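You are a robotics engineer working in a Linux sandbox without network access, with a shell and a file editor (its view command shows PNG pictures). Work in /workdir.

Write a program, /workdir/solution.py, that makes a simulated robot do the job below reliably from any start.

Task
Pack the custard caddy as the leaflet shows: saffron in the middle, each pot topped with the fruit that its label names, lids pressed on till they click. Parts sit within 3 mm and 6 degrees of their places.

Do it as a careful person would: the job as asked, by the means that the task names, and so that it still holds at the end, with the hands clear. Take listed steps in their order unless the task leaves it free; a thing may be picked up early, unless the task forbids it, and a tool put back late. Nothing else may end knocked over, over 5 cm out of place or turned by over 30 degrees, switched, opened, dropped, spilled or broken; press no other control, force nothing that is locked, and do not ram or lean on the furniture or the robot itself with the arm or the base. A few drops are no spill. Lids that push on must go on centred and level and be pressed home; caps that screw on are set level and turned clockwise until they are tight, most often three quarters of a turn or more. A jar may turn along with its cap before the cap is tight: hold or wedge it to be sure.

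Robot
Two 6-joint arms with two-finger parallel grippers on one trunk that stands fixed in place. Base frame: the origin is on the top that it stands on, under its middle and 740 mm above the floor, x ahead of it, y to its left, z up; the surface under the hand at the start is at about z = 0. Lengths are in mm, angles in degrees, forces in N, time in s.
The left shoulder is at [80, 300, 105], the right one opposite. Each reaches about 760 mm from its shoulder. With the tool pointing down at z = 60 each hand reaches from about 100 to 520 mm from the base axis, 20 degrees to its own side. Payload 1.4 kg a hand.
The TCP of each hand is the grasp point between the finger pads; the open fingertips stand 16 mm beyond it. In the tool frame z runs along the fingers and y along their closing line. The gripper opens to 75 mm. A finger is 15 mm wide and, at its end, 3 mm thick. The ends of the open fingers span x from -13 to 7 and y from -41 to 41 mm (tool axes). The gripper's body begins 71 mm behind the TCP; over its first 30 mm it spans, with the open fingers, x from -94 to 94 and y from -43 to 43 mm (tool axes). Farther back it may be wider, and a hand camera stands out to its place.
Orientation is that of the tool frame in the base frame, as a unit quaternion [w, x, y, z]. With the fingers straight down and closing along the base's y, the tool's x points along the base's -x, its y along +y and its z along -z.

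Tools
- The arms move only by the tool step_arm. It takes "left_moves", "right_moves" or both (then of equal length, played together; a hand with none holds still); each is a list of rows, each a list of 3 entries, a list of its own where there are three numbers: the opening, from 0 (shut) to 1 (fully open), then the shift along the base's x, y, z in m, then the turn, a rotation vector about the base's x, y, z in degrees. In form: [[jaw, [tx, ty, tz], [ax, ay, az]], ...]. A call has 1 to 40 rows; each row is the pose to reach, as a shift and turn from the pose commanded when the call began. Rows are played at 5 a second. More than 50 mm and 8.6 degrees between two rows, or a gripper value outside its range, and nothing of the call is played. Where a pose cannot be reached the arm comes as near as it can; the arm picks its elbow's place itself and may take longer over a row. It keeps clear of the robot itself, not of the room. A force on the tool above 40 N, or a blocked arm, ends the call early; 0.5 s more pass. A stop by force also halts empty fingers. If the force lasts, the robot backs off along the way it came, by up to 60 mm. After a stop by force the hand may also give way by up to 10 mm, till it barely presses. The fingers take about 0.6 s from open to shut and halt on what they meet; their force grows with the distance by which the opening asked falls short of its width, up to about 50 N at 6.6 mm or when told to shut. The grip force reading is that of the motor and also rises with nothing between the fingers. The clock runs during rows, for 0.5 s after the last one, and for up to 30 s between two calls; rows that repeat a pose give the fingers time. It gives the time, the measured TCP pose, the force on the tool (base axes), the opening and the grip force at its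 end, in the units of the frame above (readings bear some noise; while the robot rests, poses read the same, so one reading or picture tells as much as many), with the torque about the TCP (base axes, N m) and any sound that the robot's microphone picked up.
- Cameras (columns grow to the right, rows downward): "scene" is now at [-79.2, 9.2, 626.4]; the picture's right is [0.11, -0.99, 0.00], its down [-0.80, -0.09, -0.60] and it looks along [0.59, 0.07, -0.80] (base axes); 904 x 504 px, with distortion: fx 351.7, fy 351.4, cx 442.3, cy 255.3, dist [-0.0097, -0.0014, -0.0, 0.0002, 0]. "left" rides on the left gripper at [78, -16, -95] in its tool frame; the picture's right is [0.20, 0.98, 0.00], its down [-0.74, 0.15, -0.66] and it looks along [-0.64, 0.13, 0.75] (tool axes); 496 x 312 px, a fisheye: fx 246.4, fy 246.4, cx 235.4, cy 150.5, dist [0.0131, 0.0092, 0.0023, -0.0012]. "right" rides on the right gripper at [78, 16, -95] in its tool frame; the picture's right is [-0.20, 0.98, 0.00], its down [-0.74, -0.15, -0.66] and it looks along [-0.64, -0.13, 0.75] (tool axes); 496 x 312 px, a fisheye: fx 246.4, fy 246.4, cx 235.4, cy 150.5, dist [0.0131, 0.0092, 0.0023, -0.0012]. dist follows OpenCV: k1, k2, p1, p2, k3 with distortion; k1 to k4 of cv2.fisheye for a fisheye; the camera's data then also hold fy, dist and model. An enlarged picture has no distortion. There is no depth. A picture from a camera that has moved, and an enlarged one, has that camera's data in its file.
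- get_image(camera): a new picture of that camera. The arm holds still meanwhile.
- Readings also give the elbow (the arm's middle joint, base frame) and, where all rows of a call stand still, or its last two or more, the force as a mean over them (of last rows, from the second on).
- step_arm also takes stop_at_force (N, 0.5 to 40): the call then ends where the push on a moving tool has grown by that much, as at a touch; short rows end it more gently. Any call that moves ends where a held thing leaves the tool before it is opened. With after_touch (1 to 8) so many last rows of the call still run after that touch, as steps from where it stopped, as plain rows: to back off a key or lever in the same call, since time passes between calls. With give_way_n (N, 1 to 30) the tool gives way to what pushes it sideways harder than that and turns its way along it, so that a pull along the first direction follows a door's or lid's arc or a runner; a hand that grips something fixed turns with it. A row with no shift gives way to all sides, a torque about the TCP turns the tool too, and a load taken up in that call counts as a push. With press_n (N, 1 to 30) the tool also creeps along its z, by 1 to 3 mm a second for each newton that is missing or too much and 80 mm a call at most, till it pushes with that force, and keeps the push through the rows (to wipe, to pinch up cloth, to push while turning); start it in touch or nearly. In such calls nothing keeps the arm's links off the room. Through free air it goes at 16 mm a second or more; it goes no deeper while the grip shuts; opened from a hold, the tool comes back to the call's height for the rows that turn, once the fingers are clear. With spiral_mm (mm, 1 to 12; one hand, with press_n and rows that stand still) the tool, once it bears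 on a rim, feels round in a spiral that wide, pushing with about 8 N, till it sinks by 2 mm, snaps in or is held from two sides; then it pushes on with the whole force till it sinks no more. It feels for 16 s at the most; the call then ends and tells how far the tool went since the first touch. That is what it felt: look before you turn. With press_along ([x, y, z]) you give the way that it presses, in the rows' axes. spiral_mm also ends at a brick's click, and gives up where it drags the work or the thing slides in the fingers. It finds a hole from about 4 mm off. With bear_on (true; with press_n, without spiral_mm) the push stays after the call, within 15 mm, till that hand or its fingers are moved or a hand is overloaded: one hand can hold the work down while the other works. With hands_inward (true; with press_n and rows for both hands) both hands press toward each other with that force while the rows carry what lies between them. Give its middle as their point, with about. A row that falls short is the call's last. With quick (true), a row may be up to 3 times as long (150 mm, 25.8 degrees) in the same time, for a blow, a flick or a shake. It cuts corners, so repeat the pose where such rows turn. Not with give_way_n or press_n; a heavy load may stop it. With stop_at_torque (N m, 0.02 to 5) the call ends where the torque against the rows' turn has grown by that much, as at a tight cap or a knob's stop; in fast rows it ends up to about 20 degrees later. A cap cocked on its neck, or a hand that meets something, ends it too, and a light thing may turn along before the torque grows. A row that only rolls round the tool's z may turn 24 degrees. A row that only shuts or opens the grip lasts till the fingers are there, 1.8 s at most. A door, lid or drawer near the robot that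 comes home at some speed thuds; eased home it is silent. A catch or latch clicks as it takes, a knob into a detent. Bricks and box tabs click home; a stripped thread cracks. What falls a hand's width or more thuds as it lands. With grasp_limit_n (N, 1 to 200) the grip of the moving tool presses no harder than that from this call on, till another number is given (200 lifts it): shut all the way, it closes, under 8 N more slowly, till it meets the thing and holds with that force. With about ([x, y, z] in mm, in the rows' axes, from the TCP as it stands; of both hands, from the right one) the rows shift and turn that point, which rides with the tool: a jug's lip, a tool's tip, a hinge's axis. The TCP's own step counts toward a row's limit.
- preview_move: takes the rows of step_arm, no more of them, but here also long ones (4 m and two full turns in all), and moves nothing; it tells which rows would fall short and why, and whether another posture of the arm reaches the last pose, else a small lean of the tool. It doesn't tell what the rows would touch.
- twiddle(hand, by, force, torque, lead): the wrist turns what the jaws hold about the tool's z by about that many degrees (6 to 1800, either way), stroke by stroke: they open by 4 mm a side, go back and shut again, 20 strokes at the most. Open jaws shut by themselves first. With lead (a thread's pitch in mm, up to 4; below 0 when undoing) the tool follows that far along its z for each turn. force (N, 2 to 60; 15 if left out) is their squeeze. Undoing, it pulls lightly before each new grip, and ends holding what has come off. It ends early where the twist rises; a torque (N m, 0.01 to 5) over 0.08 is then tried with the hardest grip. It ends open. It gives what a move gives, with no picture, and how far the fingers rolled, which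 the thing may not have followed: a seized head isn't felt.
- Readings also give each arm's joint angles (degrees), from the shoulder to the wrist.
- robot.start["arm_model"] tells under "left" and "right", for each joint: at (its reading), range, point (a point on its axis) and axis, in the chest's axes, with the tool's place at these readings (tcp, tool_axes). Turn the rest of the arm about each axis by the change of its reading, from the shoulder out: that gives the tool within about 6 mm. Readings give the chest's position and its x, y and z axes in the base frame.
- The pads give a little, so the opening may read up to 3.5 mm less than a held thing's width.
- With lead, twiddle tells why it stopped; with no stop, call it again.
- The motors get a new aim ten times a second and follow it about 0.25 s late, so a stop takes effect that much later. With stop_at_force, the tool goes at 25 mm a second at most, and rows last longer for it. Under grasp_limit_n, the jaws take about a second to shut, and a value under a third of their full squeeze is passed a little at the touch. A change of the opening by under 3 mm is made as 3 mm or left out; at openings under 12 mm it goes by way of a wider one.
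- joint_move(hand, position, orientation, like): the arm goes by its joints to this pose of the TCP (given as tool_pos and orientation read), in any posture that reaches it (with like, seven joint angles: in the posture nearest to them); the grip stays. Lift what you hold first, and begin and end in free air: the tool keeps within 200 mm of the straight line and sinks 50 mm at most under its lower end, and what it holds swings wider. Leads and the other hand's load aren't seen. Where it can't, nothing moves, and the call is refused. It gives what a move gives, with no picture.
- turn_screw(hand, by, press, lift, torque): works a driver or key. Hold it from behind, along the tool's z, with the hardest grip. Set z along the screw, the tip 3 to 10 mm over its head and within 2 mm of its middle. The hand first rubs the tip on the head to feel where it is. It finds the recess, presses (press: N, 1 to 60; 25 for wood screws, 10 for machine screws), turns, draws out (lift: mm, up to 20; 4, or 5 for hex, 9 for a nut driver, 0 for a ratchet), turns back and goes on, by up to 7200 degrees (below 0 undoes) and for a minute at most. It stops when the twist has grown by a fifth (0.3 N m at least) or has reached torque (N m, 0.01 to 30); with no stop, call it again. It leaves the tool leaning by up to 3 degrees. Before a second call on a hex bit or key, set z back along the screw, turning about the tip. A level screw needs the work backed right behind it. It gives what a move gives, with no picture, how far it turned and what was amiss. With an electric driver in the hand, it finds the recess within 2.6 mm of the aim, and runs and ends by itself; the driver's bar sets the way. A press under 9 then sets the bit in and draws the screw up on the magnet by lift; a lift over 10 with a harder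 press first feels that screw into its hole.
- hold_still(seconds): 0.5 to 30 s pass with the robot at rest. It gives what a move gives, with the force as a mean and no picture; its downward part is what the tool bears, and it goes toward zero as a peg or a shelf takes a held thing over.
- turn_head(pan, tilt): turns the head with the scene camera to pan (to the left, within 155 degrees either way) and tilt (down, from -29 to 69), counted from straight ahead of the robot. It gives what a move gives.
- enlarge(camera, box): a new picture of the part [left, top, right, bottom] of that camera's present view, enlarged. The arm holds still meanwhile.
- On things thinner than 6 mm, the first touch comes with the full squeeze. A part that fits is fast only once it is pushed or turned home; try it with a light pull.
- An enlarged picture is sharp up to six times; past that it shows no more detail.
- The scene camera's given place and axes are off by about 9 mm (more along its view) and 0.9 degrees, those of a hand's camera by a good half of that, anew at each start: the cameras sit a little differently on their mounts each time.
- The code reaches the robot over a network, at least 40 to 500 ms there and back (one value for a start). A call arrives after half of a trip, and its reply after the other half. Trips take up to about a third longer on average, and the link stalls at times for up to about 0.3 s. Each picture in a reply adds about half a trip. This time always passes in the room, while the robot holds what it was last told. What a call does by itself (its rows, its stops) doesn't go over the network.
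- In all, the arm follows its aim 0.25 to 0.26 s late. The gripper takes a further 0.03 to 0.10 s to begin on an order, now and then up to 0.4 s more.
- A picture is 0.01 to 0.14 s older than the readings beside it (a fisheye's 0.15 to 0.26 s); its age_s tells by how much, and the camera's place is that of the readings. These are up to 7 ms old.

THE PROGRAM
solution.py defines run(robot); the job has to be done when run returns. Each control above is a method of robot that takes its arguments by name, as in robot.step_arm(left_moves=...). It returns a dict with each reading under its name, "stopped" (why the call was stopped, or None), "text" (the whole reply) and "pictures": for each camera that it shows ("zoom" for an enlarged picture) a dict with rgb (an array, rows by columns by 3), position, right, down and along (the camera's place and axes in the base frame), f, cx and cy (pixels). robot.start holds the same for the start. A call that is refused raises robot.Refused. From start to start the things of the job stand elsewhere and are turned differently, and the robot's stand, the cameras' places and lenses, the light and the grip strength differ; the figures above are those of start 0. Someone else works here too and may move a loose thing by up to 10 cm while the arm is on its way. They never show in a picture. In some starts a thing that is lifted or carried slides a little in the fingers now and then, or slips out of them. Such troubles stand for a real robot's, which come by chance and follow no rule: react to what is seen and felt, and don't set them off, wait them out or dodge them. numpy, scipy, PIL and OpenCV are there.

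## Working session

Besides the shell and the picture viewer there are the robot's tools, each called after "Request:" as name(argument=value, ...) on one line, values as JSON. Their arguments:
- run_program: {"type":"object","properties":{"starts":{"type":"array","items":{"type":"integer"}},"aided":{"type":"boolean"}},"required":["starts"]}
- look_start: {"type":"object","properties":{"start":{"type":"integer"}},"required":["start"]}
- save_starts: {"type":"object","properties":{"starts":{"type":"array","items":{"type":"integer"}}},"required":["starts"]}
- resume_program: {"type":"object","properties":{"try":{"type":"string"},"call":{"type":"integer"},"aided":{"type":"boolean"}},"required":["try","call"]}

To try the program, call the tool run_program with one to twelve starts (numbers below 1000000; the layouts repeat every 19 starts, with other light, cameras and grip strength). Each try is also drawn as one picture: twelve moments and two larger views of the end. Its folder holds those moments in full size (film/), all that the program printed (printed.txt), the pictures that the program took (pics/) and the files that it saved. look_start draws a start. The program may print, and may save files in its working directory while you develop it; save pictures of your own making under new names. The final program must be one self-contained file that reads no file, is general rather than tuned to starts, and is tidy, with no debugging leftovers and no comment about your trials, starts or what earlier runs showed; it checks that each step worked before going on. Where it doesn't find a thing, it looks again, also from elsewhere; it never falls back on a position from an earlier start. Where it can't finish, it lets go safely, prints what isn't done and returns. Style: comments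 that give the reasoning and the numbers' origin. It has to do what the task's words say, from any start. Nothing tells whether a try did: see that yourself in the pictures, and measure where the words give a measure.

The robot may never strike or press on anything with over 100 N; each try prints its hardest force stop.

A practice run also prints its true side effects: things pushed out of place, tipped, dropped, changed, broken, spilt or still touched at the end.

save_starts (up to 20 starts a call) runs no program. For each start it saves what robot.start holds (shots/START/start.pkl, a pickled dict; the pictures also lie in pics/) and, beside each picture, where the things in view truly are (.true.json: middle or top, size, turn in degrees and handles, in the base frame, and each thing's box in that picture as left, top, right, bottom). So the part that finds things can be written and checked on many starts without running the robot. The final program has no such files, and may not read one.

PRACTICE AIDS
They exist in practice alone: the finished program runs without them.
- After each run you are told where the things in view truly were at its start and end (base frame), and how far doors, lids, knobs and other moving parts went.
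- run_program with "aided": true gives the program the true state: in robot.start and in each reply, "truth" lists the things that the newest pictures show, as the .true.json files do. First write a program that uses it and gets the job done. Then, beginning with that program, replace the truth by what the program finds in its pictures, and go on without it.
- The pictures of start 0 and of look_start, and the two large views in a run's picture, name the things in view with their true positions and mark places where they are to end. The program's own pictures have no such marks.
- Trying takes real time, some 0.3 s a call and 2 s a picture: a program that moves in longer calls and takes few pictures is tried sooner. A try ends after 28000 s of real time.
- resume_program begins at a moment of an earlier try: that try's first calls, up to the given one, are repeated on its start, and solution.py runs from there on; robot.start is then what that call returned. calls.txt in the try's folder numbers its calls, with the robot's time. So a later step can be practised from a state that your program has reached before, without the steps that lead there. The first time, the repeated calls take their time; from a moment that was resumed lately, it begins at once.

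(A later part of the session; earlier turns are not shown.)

```bash
cd /workdir && ls && wc -l src/*.py
```

```text
__pycache__
build.sh
dev
montage.py
pics
runs
shots
solution.py
src
start0
tmp
     8 src/00_head.py
    99 src/10_geometry.py
   136 src/20_kinematics.py
   292 src/30_edges.py
    68 src/35_solids.py
   254 src/40_shapes.py
   206 src/50_robot.py
    87 src/60_room.py
   256 src/70_survey.py
   198 src/80_plan.py
   533 src/90_job.py
  2137 total
```

```bash
cd /workdir && cat src/00_head.py src/10_geometry.py src/20_kinematics.py
```

```text
"""Pack the custard caddy."""
import cv2
import numpy as np
from scipy.ndimage import gaussian_filter1d
from scipy.optimize import least_squares
from scipy.spatial import ConvexHull
from scipy.spatial.transform import Rotation


# ---------------------------------------------------------------------------
# Geometry. Lengths are in mm and angles in radians; a pose is a 4 x 4 matrix.
# Most helpers also take stacks of poses.
# ---------------------------------------------------------------------------

DEG = np.pi / 180
X, Y, UP = np.eye(3)


class Trouble(Exception):
    """A step didn't work; the message says which."""


def norm(v):
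    return np.linalg.norm(v, axis=-1)


def unit(v):
    return v / (norm(v)[..., None] + 1e-12)


def rot(turn):
    turn = np.asarray(turn, float)
    return Rotation.from_rotvec(turn.reshape(-1, 3)).as_matrix().reshape(turn.shape + (3,))


def rot_about(axis, angle):
    return rot(np.asarray(angle, float)[..., None] * axis)


def turn_of(R):
    return Rotation.from_matrix(R.reshape(-1, 3, 3)).as_rotvec().reshape(R.shape[:-1])


def pose(R=np.eye(3), p=(0, 0, 0)):
    R, p = np.asarray(R, float), np.asarray(p, float)
    T = np.zeros(np.broadcast_shapes(R.shape[:-2], p.shape[:-1]) + (4, 4))
    T[..., :3, :3], T[..., :3, 3], T[..., 3, 3] = R, p, 1
    return T


def inv(T):
    R = np.swapaxes(T[..., :3, :3], -1, -2)
    return pose(R, -(R @ T[..., :3, 3:])[..., 0])


def place_of(T, points):
    """Points (n x 3, or one) of frame T in the frame that T is given in."""
    points = np.asarray(points, float)
    if points.ndim == 1:
        return T[..., :3, :3] @ points + T[..., :3, 3]
    return points @ np.swapaxes(T[..., :3, :3], -1, -2) + T[..., None, :3, 3]


def shifted(T, shift):
    return pose(T[..., :3, :3], T[..., :3, 3] + shift)


def moved(T, step):
    """T shifted by step[:3] and turned about its own origin by step[3:], in outer axes."""
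    return pose(rot(step[..., 3:]) @ T[..., :3, :3], T[..., :3, 3] + step[..., :3])


def step_between(A, B):
    """The step that moves A onto B."""
    turn = turn_of(B[..., :3, :3] @ np.swapaxes(A[..., :3, :3], -1, -2))
    return np.concatenate([B[..., :3, 3] - A[..., :3, 3], turn], -1)


def standing(x, y, z, yaw=0.0):
    return pose(rot_about(UP, yaw), np.stack(np.broadcast_arrays(x, y, z), -1))


def tilt_of(T):
    return np.arccos(np.clip(T[..., 2, 2], -1, 1))


def yaw_of(T):
    return np.arctan2(T[..., 1, 0], T[..., 0, 0])


def least_turn(a, b):
    """The smallest rotation that takes direction a to direction b."""
    axis = np.cross(a, b)
    if norm(axis) < 1e-9 and a @ b < 0:
        return rot(np.pi * unit(np.cross(a, X if abs(a[0]) < 0.9 else Y)))
    return rot(unit(axis) * np.arctan2(norm(axis), a @ b))


def tool_axes(heading, lean):
    """Fingers down and closing level, their tips swung by `lean` toward `heading`."""
    return rot_about(UP, heading) @ rot_about(Y, -np.asarray(lean)) @ np.diag([-1.0, 1.0, -1.0])


def grid(*axes):
    """All combinations of the given values, one flat array for each axis."""
    return [a.ravel() for a in np.meshgrid(*axes, indexing="ij")]


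# ---------------------------------------------------------------------------
# Kinematics. The numbers are robot.start["arm_model"] turned to the posture
# with the upper arm upright and the forearm and tool level, counted from the
# foot of the first axis. The dummy third joint is left out.
# ---------------------------------------------------------------------------

FOOT = {"left": np.array([60.0, 300, 0]), "right": np.array([60.0, -300, 0])}
JOINT_AT = np.array([[0, 0, 64], [20, 0, 105], [20, 0, 369], [265, 0, 429],
                     [339.1, 0, 429], [339.1, 0, 429]])
JOINT_AXIS = np.array([UP, Y, Y, Y, UP, X])
TOOL_AT_ZERO = pose([[0, 0, 1], [0, 1, 0], [-1, 0, 0]], [505.4, 0, 385])
WRIST_IN_TOOL = place_of(inv(TOOL_AT_ZERO), JOINT_AT[5])
UPPER_ARM, FOREARM, WRIST_LINK = 264.0, np.hypot(245, 60), 74.1
ELBOW_STRAIGHT = -np.arctan2(245, 60)
# The joints' ranges, less a few degrees for corrections; the elbow stays 14 degrees from straight.
JOINT_LOW = np.array([-140, -80, -62, -84, -80, -112]) * DEG
JOINT_HIGH = np.array([140, 110, 78, 84, 80, 112]) * DEG
# Rough link weights (N) and centres; they only shape the sag, whose size is calibrated.
LINK_WEIGHT = [0, 14.4, 9.6, 4.6, 3.9, 5.9]
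LINK_CENTRE = np.array([[0, 0, 80], [20, 0, 237], [142, 0, 399], [302, 0, 429],
                        [339, 0, 429], [405, 0, 429]])


def link_poses(q):
    """How each of the six links has moved from the zero posture."""
    T, links = np.eye(4), []
    for k in range(6):
        R = rot_about(JOINT_AXIS[k], q[..., k])
        T = T @ pose(R, JOINT_AT[k] - R @ JOINT_AT[k])
        links.append(T)
    return links


def forward(q):
    return link_poses(q)[5] @ TOOL_AT_ZERO


def inverse(T):
    """Joint angles (elbow up) for tool poses. Too far away gives a straight elbow."""
    wrist = place_of(T, WRIST_IN_TOOL)
    yaw = np.arctan2(wrist[..., 1], wrist[..., 0])
    R = rot_about(UP, -yaw) @ T[..., :3, :3] @ TOOL_AT_ZERO[:3, :3].T
    pitch = np.arctan2(-R[..., 2, 0], R[..., 0, 0])
    pitch = np.where(pitch < -np.pi / 2, pitch + 2 * np.pi, pitch)
    out = norm(wrist[..., :2]) - WRIST_LINK * np.cos(pitch) - JOINT_AT[1, 0]
    up = wrist[..., 2] + WRIST_LINK * np.sin(pitch) - JOINT_AT[1, 2]
    bend = np.arccos(np.clip((out ** 2 + up ** 2 - UPPER_ARM ** 2 - FOREARM ** 2)
                             / (2 * UPPER_ARM * FOREARM), -1, 1))
    shoulder = np.arctan2(out, up) - np.arctan2(FOREARM * np.sin(bend),
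                                                UPPER_ARM + FOREARM * np.cos(bend))
    elbow = bend + ELBOW_STRAIGHT
    return np.stack([yaw, shoulder, elbow, pitch - shoulder - elbow,
                     np.arcsin(np.clip(R[..., 1, 0], -1, 1)),
                     np.arctan2(-R[..., 1, 2], R[..., 1, 1])], -1)


def gravity_torques(q):
    """The torque (N m) of the arm's own weight about each joint."""
    links = link_poses(q)
    moment, weight, torques = 0.0, 0.0, []
    for k in range(5, -1, -1):
        moment = moment + LINK_WEIGHT[k] * place_of(links[k], LINK_CENTRE[k])
        weight += LINK_WEIGHT[k]
        lever = moment - weight * place_of(links[k], JOINT_AT[k])
        torques.append(np.sum(np.cross(lever, -UP) * (links[k][..., :3, :3] @ JOINT_AXIS[k]), -1))
    return np.stack(torques[::-1], -1) / 1000


class ArmModel:
    """Turns the motors' readings into the true tool pose, and back.

    The errors are a misplaced camera (6 numbers), the joints' zeros (6), their sag under
    load (6) and a misplaced foot (6). Before any picture each is taken to lie within SPREAD
    of USUAL: the sizes that the robot's description gives, and a sag of some tenths of a
    degree per N m in the small wrist motors.
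    """

    USUAL = np.r_[np.zeros(12), np.array([0, 0.03, 0.05, 0.3, 0.3, 0]) * DEG, np.zeros(6)]
    SPREAD = np.r_[[6.0] * 3, [0.5 * DEG] * 3, np.array([1.5, 0.7, 0.8, 2.5, 1.5, 1.8]) * DEG,
                   np.array([0.01, 0.03, 0.06, 0.15, 0.15, 0.01]) * DEG,
                   [12.0, 12.0, 4.0], np.array([0.6, 0.8, 1.2]) * DEG]

    def __init__(self, side, given_mount, errors=USUAL):
        self.side, self.given_mount, self.errors = side, given_mount, errors
        self.mount = moved(given_mount, errors[:6])
        self.given_foot = pose(p=FOOT[side])
        self.foot = moved(self.given_foot, errors[18:])

    def bend(self, q):
        return self.errors[6:12] + self.errors[12:18] * gravity_torques(q)

    def joints_read(self, reading):
        return inverse(inv(self.given_foot) @ reading)

    def reading_at(self, q):
        return self.given_foot @ forward(q)

    def tool_at(self, q):
        return self.foot @ forward(q + self.bend(q))

    def joints_for(self, tool):
        """The readings of the joints that put the tool truly at this pose."""
        q = inverse(inv(self.foot) @ tool)
        return q - self.bend(q - self.errors[6:12])

    def slack(self, tool):
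        """How far the joints stay from their limits there; negative if out of reach."""
        q = self.joints_for(tool)
        room = np.minimum(q - JOINT_LOW, JOINT_HIGH - q).min(-1)
        bent = inverse(inv(self.foot) @ tool)[..., 2] > ELBOW_STRAIGHT + 10 * DEG
        return np.where(bent, room, -1.0)

    def calibrated(self, sightings, fingers):
        """The model that best explains (joint readings, true camera pose) pairs.

        `fingers` is the Fit of the tool in the camera's picture, if there is one. A pose is
        trusted to 0.5 mm and 0.15 degrees: the rounding of the readings and the joints' play.
        """
        q = np.array([s[0] for s in sightings])
        seen = np.array([s[1] for s in sightings])
        noise = np.r_[[0.5] * 3, [0.15 * DEG] * 3]

        def trial(z):
            return ArmModel(self.side, self.given_mount, self.USUAL + z * self.SPREAD)

        def misfit(z):
            model = trial(z)
            parts = [z, (step_between(seen, model.tool_at(q) @ model.mount) / noise).ravel()]
            if fingers is not None:
                parts.append(fingers.weight @ step_between(fingers.pose, inv(model.mount)))
            return np.concatenate(parts)

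        start = (self.errors - self.USUAL) / self.SPREAD
        return trial(least_squares(misfit, start, loss="soft_l1", f_scale=2.0).x)
```

```bash
cd /workdir && cat src/30_edges.py src/35_solids.py
```

```text
# ---------------------------------------------------------------------------
# Fitting shapes to pictures. A shape lists samples of the edges that it shows
# to an eye, one a row: the point, the direction along the edge, a direction
# across it, and the change of colour expected on crossing that way. A colour
# is three logarithms: of the brightness, of red over green and of green over
# blue. Differences of these don't depend on the light or the colour cast.
# ---------------------------------------------------------------------------

POINT, ALONG, ACROSS, CHANGE = slice(0, 3), slice(3, 6), slice(6, 9), slice(9, 12)


def brighter(size):
    return [size, 0, 0]


def any_change(size):
    """An edge of about this contrast, which may go either way."""
    return [size, np.nan, np.nan]


def edge_rows(points, along, across, change):
    return np.hstack([np.broadcast_to(np.asarray(a, float), points.shape)
                      for a in (points, along, across, change)])


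def line(a, b, across, count, change):
    a, b = np.asarray(a, float), np.asarray(b, float)
    share = (np.arange(count)[:, None] + 1) / (count + 1)
    return edge_rows(a + share * (b - a), unit(b - a), across, change)


def rectangle(x0, x1, y0, y1, z, spacing, change):
    nx, ny = max(2, round((x1 - x0) / spacing)), max(2, round((y1 - y0) / spacing))
    return np.vstack([line((x0, y0, z), (x1, y0, z), -Y, nx, change),
                      line((x0, y1, z), (x1, y1, z), Y, nx, change),
                      line((x0, y0, z), (x0, y1, z), -X, ny, change),
                      line((x1, y0, z), (x1, y1, z), X, ny, change)])


def arc(radius, z, change, eye=X, span=(0, 180), count=48, centre=(0, 0)):
    """The part of a level circle that lies `span` degrees either way from the eye's side."""
    angle = (np.arange(count) + 0.5) * 360 / count - 180
    angle = angle[(abs(angle) >= span[0]) & (abs(angle) <= span[1])] * DEG
    angle = angle + np.arctan2(eye[1], eye[0])
    out = np.stack([np.cos(angle), np.sin(angle), 0 * angle], 1)
    return edge_rows(radius * out + [centre[0], centre[1], z], np.cross(UP, out), out, change)


class Convex:
    """The hull of some points, its faces coloured by `paint(centres, normals)`.

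    Colours count against the white of the table and the boards. The edges that show
    are the outline, and the creases between faces of unlike colour.
    """

    def __init__(self, cloud, paint, count):
        hull = ConvexHull(cloud)
        self.cloud, self.count, self.planes = cloud[hull.vertices], count, hull.equations
        a, b, c = cloud[hull.simplices.T]
        self.centres, self.areas = (a + b + c) / 3, norm(np.cross(b - a, c - a)) / 2
        self.colours = np.broadcast_to(paint(self.centres, self.planes[:, :3]), self.centres.shape)
        face, corner = np.nonzero(hull.neighbors > np.arange(len(self.planes))[:, None])
        self.faces = np.stack([face, hull.neighbors[face, corner]], 1)
        self.starts = cloud[hull.simplices[face, (corner + 1) % 3]]
        self.spans = cloud[hull.simplices[face, (corner + 2) % 3]] - self.starts
        self.crease = norm(np.diff(self.colours[self.faces], axis=1)[:, 0]) > 0.15

    def edges(self, eye):
        facing = (self.planes @ np.r_[eye, 1] > 0)[self.faces]
        shown = np.flatnonzero((facing[:, 0] != facing[:, 1]) | (facing[:, 0] & self.crease))
        ends = np.cumsum(norm(np.cross(self.spans[shown], unit(self.starts[shown] - eye))))
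        at = (np.arange(self.count) + 0.5) * ends[-1] / self.count
        pick = np.searchsorted(ends, at)
        k = shown[pick]
        share = (ends[pick] - at) / np.diff(ends, prepend=0)[pick]
        points = self.starts[k] + share[:, None] * self.spans[k]
        near, far = np.where(facing[k, :1], self.faces[k], self.faces[k, ::-1]).T
        across = unit(np.cross(self.spans[k], points - eye))
        across *= np.sign(np.sum(across * (points - self.centres[near]), 1))[:, None]
        change = facing[k].all(1)[:, None] * self.colours[far] - self.colours[near]
        return edge_rows(points, unit(np.cross(across, points - eye)), across, change)


class View:
    """An enlarged picture (these have no distortion) and the pose of its camera.

    It is `plain` while the things of interest are seen against the white table.
    """

    def __init__(self, picture, camera):
        self.rgb = np.asarray(picture["rgb"])
        self.f, self.centre = picture["f"], np.array([picture["cx"], picture["cy"]])
        self.size = np.array(self.rgb.shape[1::-1])
        self.camera, self.plain = camera, True
        self.hidden = np.zeros(self.rgb.shape[:2], np.uint8)
        self._colours = {}

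    @property
    def eye(self):
        return self.camera[:3, 3]

    def colours(self, blur):
        """The smoothed picture's colours; 8 is added to quieten the grain in the dark."""
        if blur not in self._colours:
            rgb = cv2.GaussianBlur(self.rgb.astype(np.float32), (0, 0), blur) + 8
            log = np.log(rgb)
            self._colours[blur] = np.dstack([np.log(cv2.cvtColor(rgb, cv2.COLOR_RGB2GRAY)), log[..., :2] - log[..., 1:]])
        return self._colours[blur]

    def depth(self, points):
        return (points - self.eye) @ self.camera[:3, 2]

    def project(self, points):
        local = (points - self.eye) @ self.camera[:3, :3]
        return self.centre + self.f * local[..., :2] / np.maximum(local[..., 2:], 1.0)

    def ray(self, pixel):
        flat = (np.asarray(pixel, float) - self.centre) / self.f
        return unit(flat @ self.camera[:3, :2].T + self.camera[:3, 2])

    def point_at_height(self, pixel, z):
        ray = self.ray(pixel)
        return self.eye + ray * (z - self.eye[2]) / np.minimum(ray[..., 2:], -1e-3)

    def shows(self, pixels):
        inside = np.all((pixels > 2) & (pixels < self.size - 3), -1)
        at = np.clip(np.rint(pixels), 0, self.size - 1).astype(int)
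        return inside & (self.hidden[at[..., 1], at[..., 0]] == 0)

    def paint(self, mask, points, margin=0.0):
        """Fills the silhouette of convex points, widened by `margin` mm, in a mask."""
        points = points[self.depth(points) > 15]
        if len(points) >= 3:
            hull = cv2.convexHull(np.clip(self.project(points), -9000, 9000).astype(np.int32))
            cv2.fillConvexPoly(mask, hull, 1)
            width = round(2 * margin * self.f / self.depth(points).mean())
            if width > 1:
                cv2.polylines(mask, [hull], True, 1, min(width, 200))
        return mask

    def hide(self, points, margin=0.0):
        self.paint(self.hidden, points, margin)


class Crossings:
    """For one shape in one view: how much of an edge there is along each sample's normal."""

    def __init__(self, shape, T, view, basis, reach):
        rows = shape.edges(place_of(inv(T), view.eye))
        self.expected = len(rows)
        rows = rows[view.shows(view.project(place_of(T, rows[:, POINT])))]
        self.view, self.points = view, rows[:, POINT]
        points = place_of(T, self.points)
        self.pixels = view.project(points)
        along = unit(view.project(points + 0.05 * rows[:, ALONG] @ T[:3, :3].T) - self.pixels)
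        across = view.project(points + 0.05 * rows[:, ACROSS] @ T[:3, :3].T) - self.pixels
        self.normal = along @ np.array([[0.0, 1], [-1, 0]])
        self.normal *= np.sign(np.sum(self.normal * across, 1))[:, None]
        self.slopes = self.slopes_at(T, basis)
        # Sample no finer than the shape's own detail, so that big soft edges look sharp.
        self.pixels_per_mm = view.f / max(view.depth(T[:3, 3]), 40.0)
        self.pitch = float(np.clip(np.round(2 * shape.detail * self.pixels_per_mm) / 2, 1, 4))
        wanted = reach * self.pixels_per_mm if reach else 2.5 * norm(self.slopes).max(initial=0)
        self.half = int(np.clip(wanted / self.pitch, 3, 90))
        self.strength = self.measure(along, rows[:, CHANGE]) if len(rows) else np.zeros((0, 2 * self.half + 1))

    def offsets_at(self, T):
        moved_to = self.view.project(place_of(T, self.points))
        return np.sum((moved_to - self.pixels) * self.normal, -1)

    def slopes_at(self, T, basis):
        return ((self.offsets_at(moved(T, 1e-3 * basis.T)) - self.offsets_at(T)) / 1e-3).T

    def measure(self, along, change):
        steps = np.arange(-self.half - 3, self.half + 4)[:, None] * self.pitch
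        colours = 0.0
        for side in (-1.5, 0.0, 1.5):
            at = self.pixels[:, None] + steps * self.normal[:, None] + side * self.pitch * along[:, None]
            colours = colours + cv2.remap(self.view.colours(0.7 * self.pitch), at.astype(np.float32), None,
                                          cv2.INTER_LINEAR, borderMode=cv2.BORDER_REPLICATE) / 3
        # Brightness is sharp: half of a change falls within one sample either side. The cameras
        # smear hue, so that is compared three samples either side.
        light, hue = colours[:, 4:-2, 0] - colours[:, 2:-4, 0], colours[:, 6:, 1:] - colours[:, :-6, 1:]
        wanted_light, wanted_hue = change[:, :1], np.nan_to_num(change[:, 1:])
        by_light = light / (0.5 * wanted_light + 1e-6)
        by_light = np.where(np.isnan(change[:, 1:2]), abs(by_light), np.maximum(by_light, 0))
        # Where the hue changes it decides, for a shadow can reverse the brightness; that only sharpens.
        like = np.einsum("nsc,nc->ns", hue, unit(wanted_hue))
        unlike = np.sqrt(np.maximum(norm(hue) ** 2 - like ** 2, 0))
        by_hue = np.clip((like - 0.5 * unlike) / (0.6 * norm(wanted_hue)[:, None] + 1e-6), 0, 1.5)
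        if not self.view.plain:
            by_hue = np.minimum(norm(hue) / 0.25 + abs(light) / 0.15, 1.5)
        by_hue *= 0.8 + 0.5 * np.sqrt(abs(light) / (0.5 * abs(wanted_light) + 0.1))
        return np.where(norm(wanted_hue)[:, None] > 0.2, by_hue, by_light)

    def nearest(self, width):
        """The best edge within about `width` samples of each sample: its offset and strength."""
        s, k = self.strength, np.arange(len(self.strength))
        peak = (s[:, 1:-1] >= s[:, :-2]) & (s[:, 1:-1] > s[:, 2:])
        near = np.exp(-0.5 * (np.arange(1 - self.half, self.half) / width) ** 2)
        j = np.argmax(np.tanh(s[:, 1:-1]) * peak * near, 1) + 1
        left, top, right = s[k, j - 1], s[k, j], s[k, j + 1]
        fine = np.clip(0.5 * (left - right) / np.minimum(left - 2 * top + right, -1e-9), -0.5, 0.5)
        return j - self.half + fine, top * peak[k, j - 1]


class Fit:
    """A fitted pose, the share of the edges in view that were found, and the share in view.

    `weight` times a step from the pose gives that step in standard deviations.
    """

    def __init__(self, T, score=0.0, shown=0.0, weight=np.zeros((6, 6))):
        self.pose, self.score, self.shown, self.weight = T, score, shown, weight

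    def is_real(self, view):
        """A true fit finds a third of a part's edges by their hues, or half by any change; a false one far fewer."""
        return self.score > (0.25 if view.plain else 0.38)


def freedom(shift, turn=0.0, axes=np.eye(3), lever=(0, 0, 0)):
    """Columns: the steps of one standard deviation that a fit may make.

    Shifts (mm) and turns (degrees) count along `axes`; the turns are about the point that
    lies at `lever` from the shape's origin.
    """
    shifts = (axes * np.broadcast_to(shift, 3)).T
    turns = (axes * np.broadcast_to(turn, 3) * DEG).T
    steps = np.vstack([np.hstack([shifts, 0 * shifts]),
                       np.hstack([np.cross(lever, turns), turns])])
    return steps[norm(steps) > 0].T


def search(shape, T, view, basis, rng):
    """Random search, coarse to fine, for the step that lays most samples on edges."""
    c = Crossings(shape, T, view, basis, None)
    count, samples = basis.shape[1], np.arange(len(c.strength))
    mean, spread = np.zeros(count), np.eye(count)
    for share in (0.12, 0.08, 0.05, 0.03, 0.02):
        trials = mean + rng.standard_normal((700, count)) @ spread.T
        trials[0] = mean
        blur = max(0.8, share * c.half / 2.5)
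        strength = gaussian_filter1d(np.tanh(c.strength ** 2), blur, axis=1) * max(1.0, blur)
        strength[:, [0, -1]] = 0
        at = np.clip(np.rint(trials @ c.slopes.T / c.pitch).astype(int) + c.half, 0, 2 * c.half)
        found = strength[samples, at].sum(1) / (len(samples) + 1)
        best = trials[np.argsort(0.004 * np.sum(trials ** 2, 1) - found)[:24]]
        mean = best[:5].mean(0)
        spread = np.linalg.cholesky((best - mean).T @ (best - mean) / 20 + 1e-4 * np.eye(count))
    return moved(T, basis @ mean)


def refine(shape, T, view, basis, prior):
    """Gauss-Newton on the nearest edges, in ever narrower windows, held gently to `prior`."""
    unbasis = np.linalg.pinv(basis)
    for width in (4.0, 2.5, 1.5, 1.0, 1.0):
        c = Crossings(shape, T, view, basis, 3 * width * shape.detail)
        offset, strength = c.nearest(width)
        slopes, trust = c.slopes / c.pitch, np.tanh(strength ** 2)
        drift, z = unbasis @ step_between(prior, T), np.zeros(basis.shape[1])
        for _ in range(4):
            # Neighbouring samples err alike, so each is given an error of a whole sample.
            weights = trust / (1 + ((offset - slopes @ z) / (0.5 * width)) ** 2)
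            z = np.linalg.solve(slopes.T @ (weights[:, None] * slopes) + np.eye(len(z)),
                                slopes.T @ (weights * offset) - drift)
        T = moved(T, basis @ z)
    hits = trust * np.exp(-0.5 * (offset - slopes @ z) ** 2)
    values, vectors = np.linalg.eigh(slopes.T @ (weights[:, None] * slopes))
    return Fit(T, hits.sum() / max(len(hits), 12), len(hits) / c.expected,
               (vectors * np.sqrt(np.maximum(values, 0))).T @ unbasis)


def fit(shape, guesses, view, leeway, tries=1, doubt=None):
    """The best Fit of a shape in a view, from one or more guesses at its pose.

    `leeway` is a freedom, or a function that gives the freedom for a guess. A shape that is
    larger than its model looks nearer; `doubt` is that share, which is taken out again.
    """
    rng, best = np.random.default_rng(0), None
    for guess in np.reshape(guesses, (-1, 4, 4)):
        nearer = np.r_[(doubt or shape.doubt) * (view.eye - guess[:3, 3]), 0, 0, 0]
        basis = np.column_stack([leeway(guess) if callable(leeway) else leeway, nearer])
        for _ in range(tries):
            T = guess
            for share in (1.0, 0.4):
                T = search(shape, T, view, share * basis, rng)
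            result = refine(shape, T, view, basis, guess)
            result.pose = moved(result.pose, -nearer * (np.linalg.pinv(basis)[-1] @ step_between(guess, result.pose)))
            if best is None or result.score * result.shown > best.score * best.shown:
                best = result
    return best


# ---------------------------------------------------------------------------
# Solids, for keeping clear of things and for knowing what hides what.
# ---------------------------------------------------------------------------

def ring(radius, z, count=24):
    angle = np.arange(count) * 2 * np.pi / count
    return np.stack([radius * np.cos(angle), radius * np.sin(angle), z + 0 * angle], 1)


def turned(*profile, count=48):
    """Points on a body of revolution, from (radius, z) pairs."""
    return np.vstack([ring(radius, z, count) for radius, z in profile])


def block(low, high, spacing):
    """Points all over the surface of a box."""
    axes = [np.linspace(a, b, 1 + int(np.ceil((b - a) / spacing))) for a, b in zip(low, high)]
    points = np.stack(grid(*axes), 1)
    return points[np.any((points == low) | (points == high), 1)]


class Prism:
    """An upright box, or with `rounded` a cylinder, between two corners, less its `hollows`."""

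    def __init__(self, low, high, rounded=False, hollows=()):
        low, high = np.array(low, float), np.array(high, float)
        self.middle, self.half, self.hollows = (low + high) / 2, (high - low) / 2, hollows
        self.radius = self.half[:2].min() if rounded else 0.0
        self.core = self.half[:2] - self.radius
        corners = np.stack(grid([-1, 1], [-1, 1], [-1, 1]), 1) * np.r_[self.core, self.half[2]]
        self.cloud = np.unique((self.middle + corners[:, None] + ring(self.radius, 0, 16)).reshape(-1, 3), axis=0)

    def distance(self, points):
        """Signed distance from the surface, negative inside."""
        offset = abs(points - self.middle)
        flat = offset[..., :2] - self.core
        side = norm(np.maximum(flat, 0)) + np.minimum(flat.max(-1), 0) - self.radius
        end = offset[..., 2] - self.half[2]
        distance = np.hypot(np.maximum(side, 0), np.maximum(end, 0)) + np.minimum(np.maximum(side, end), 0)
        for hollow in self.hollows:
            distance = np.maximum(distance, -hollow.distance(points))
        return distance


def bore(radius, floor, x=0, y=0):
    return Prism((x - radius, y - radius, floor), (x + radius, y + radius, 500), rounded=True)


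# A finger's sections as measured in the hand's pictures: z, back x, front x, thickness.
FINGER = np.array([[16.5, -7, 6, 3], [3, -18, 6.5, 5], [-12, -31, 7, 7.5], [-35, -52, 8, 17], [-60, -70, 11, 28]])
# The gripper's body lies behind the fingers; the wrist's motors follow it up to 270 mm from the TCP.
BODY = np.vstack([block((-94, -45, -180), (12, 45, -71), 28), block((-84, -40, -270), (-4, 40, -215), 45)])
CAMERA_CASE = block((-15, -15, -28), (15, 15, 4), 16)


def finger_points(opening):
    points = []
    for z in (16.5, 13, 9.5, 6, 1, -5, -12, -23, -35, -48, -60):
        back, front, thickness = (np.interp(-z, -FINGER[:, 0], column) for column in FINGER[:, 1:].T)
        x, y, side = grid(np.linspace(back, front, 2 + int((front - back) / 12)), [0, thickness], [-1, 1])
        points.append(np.stack([x, side * (opening / 2 + y), z + 0 * x], 1))
    return np.vstack(points)


def hand_points(opening, mount):
    return np.vstack([finger_points(opening), BODY, place_of(mount, CAMERA_CASE)])
```

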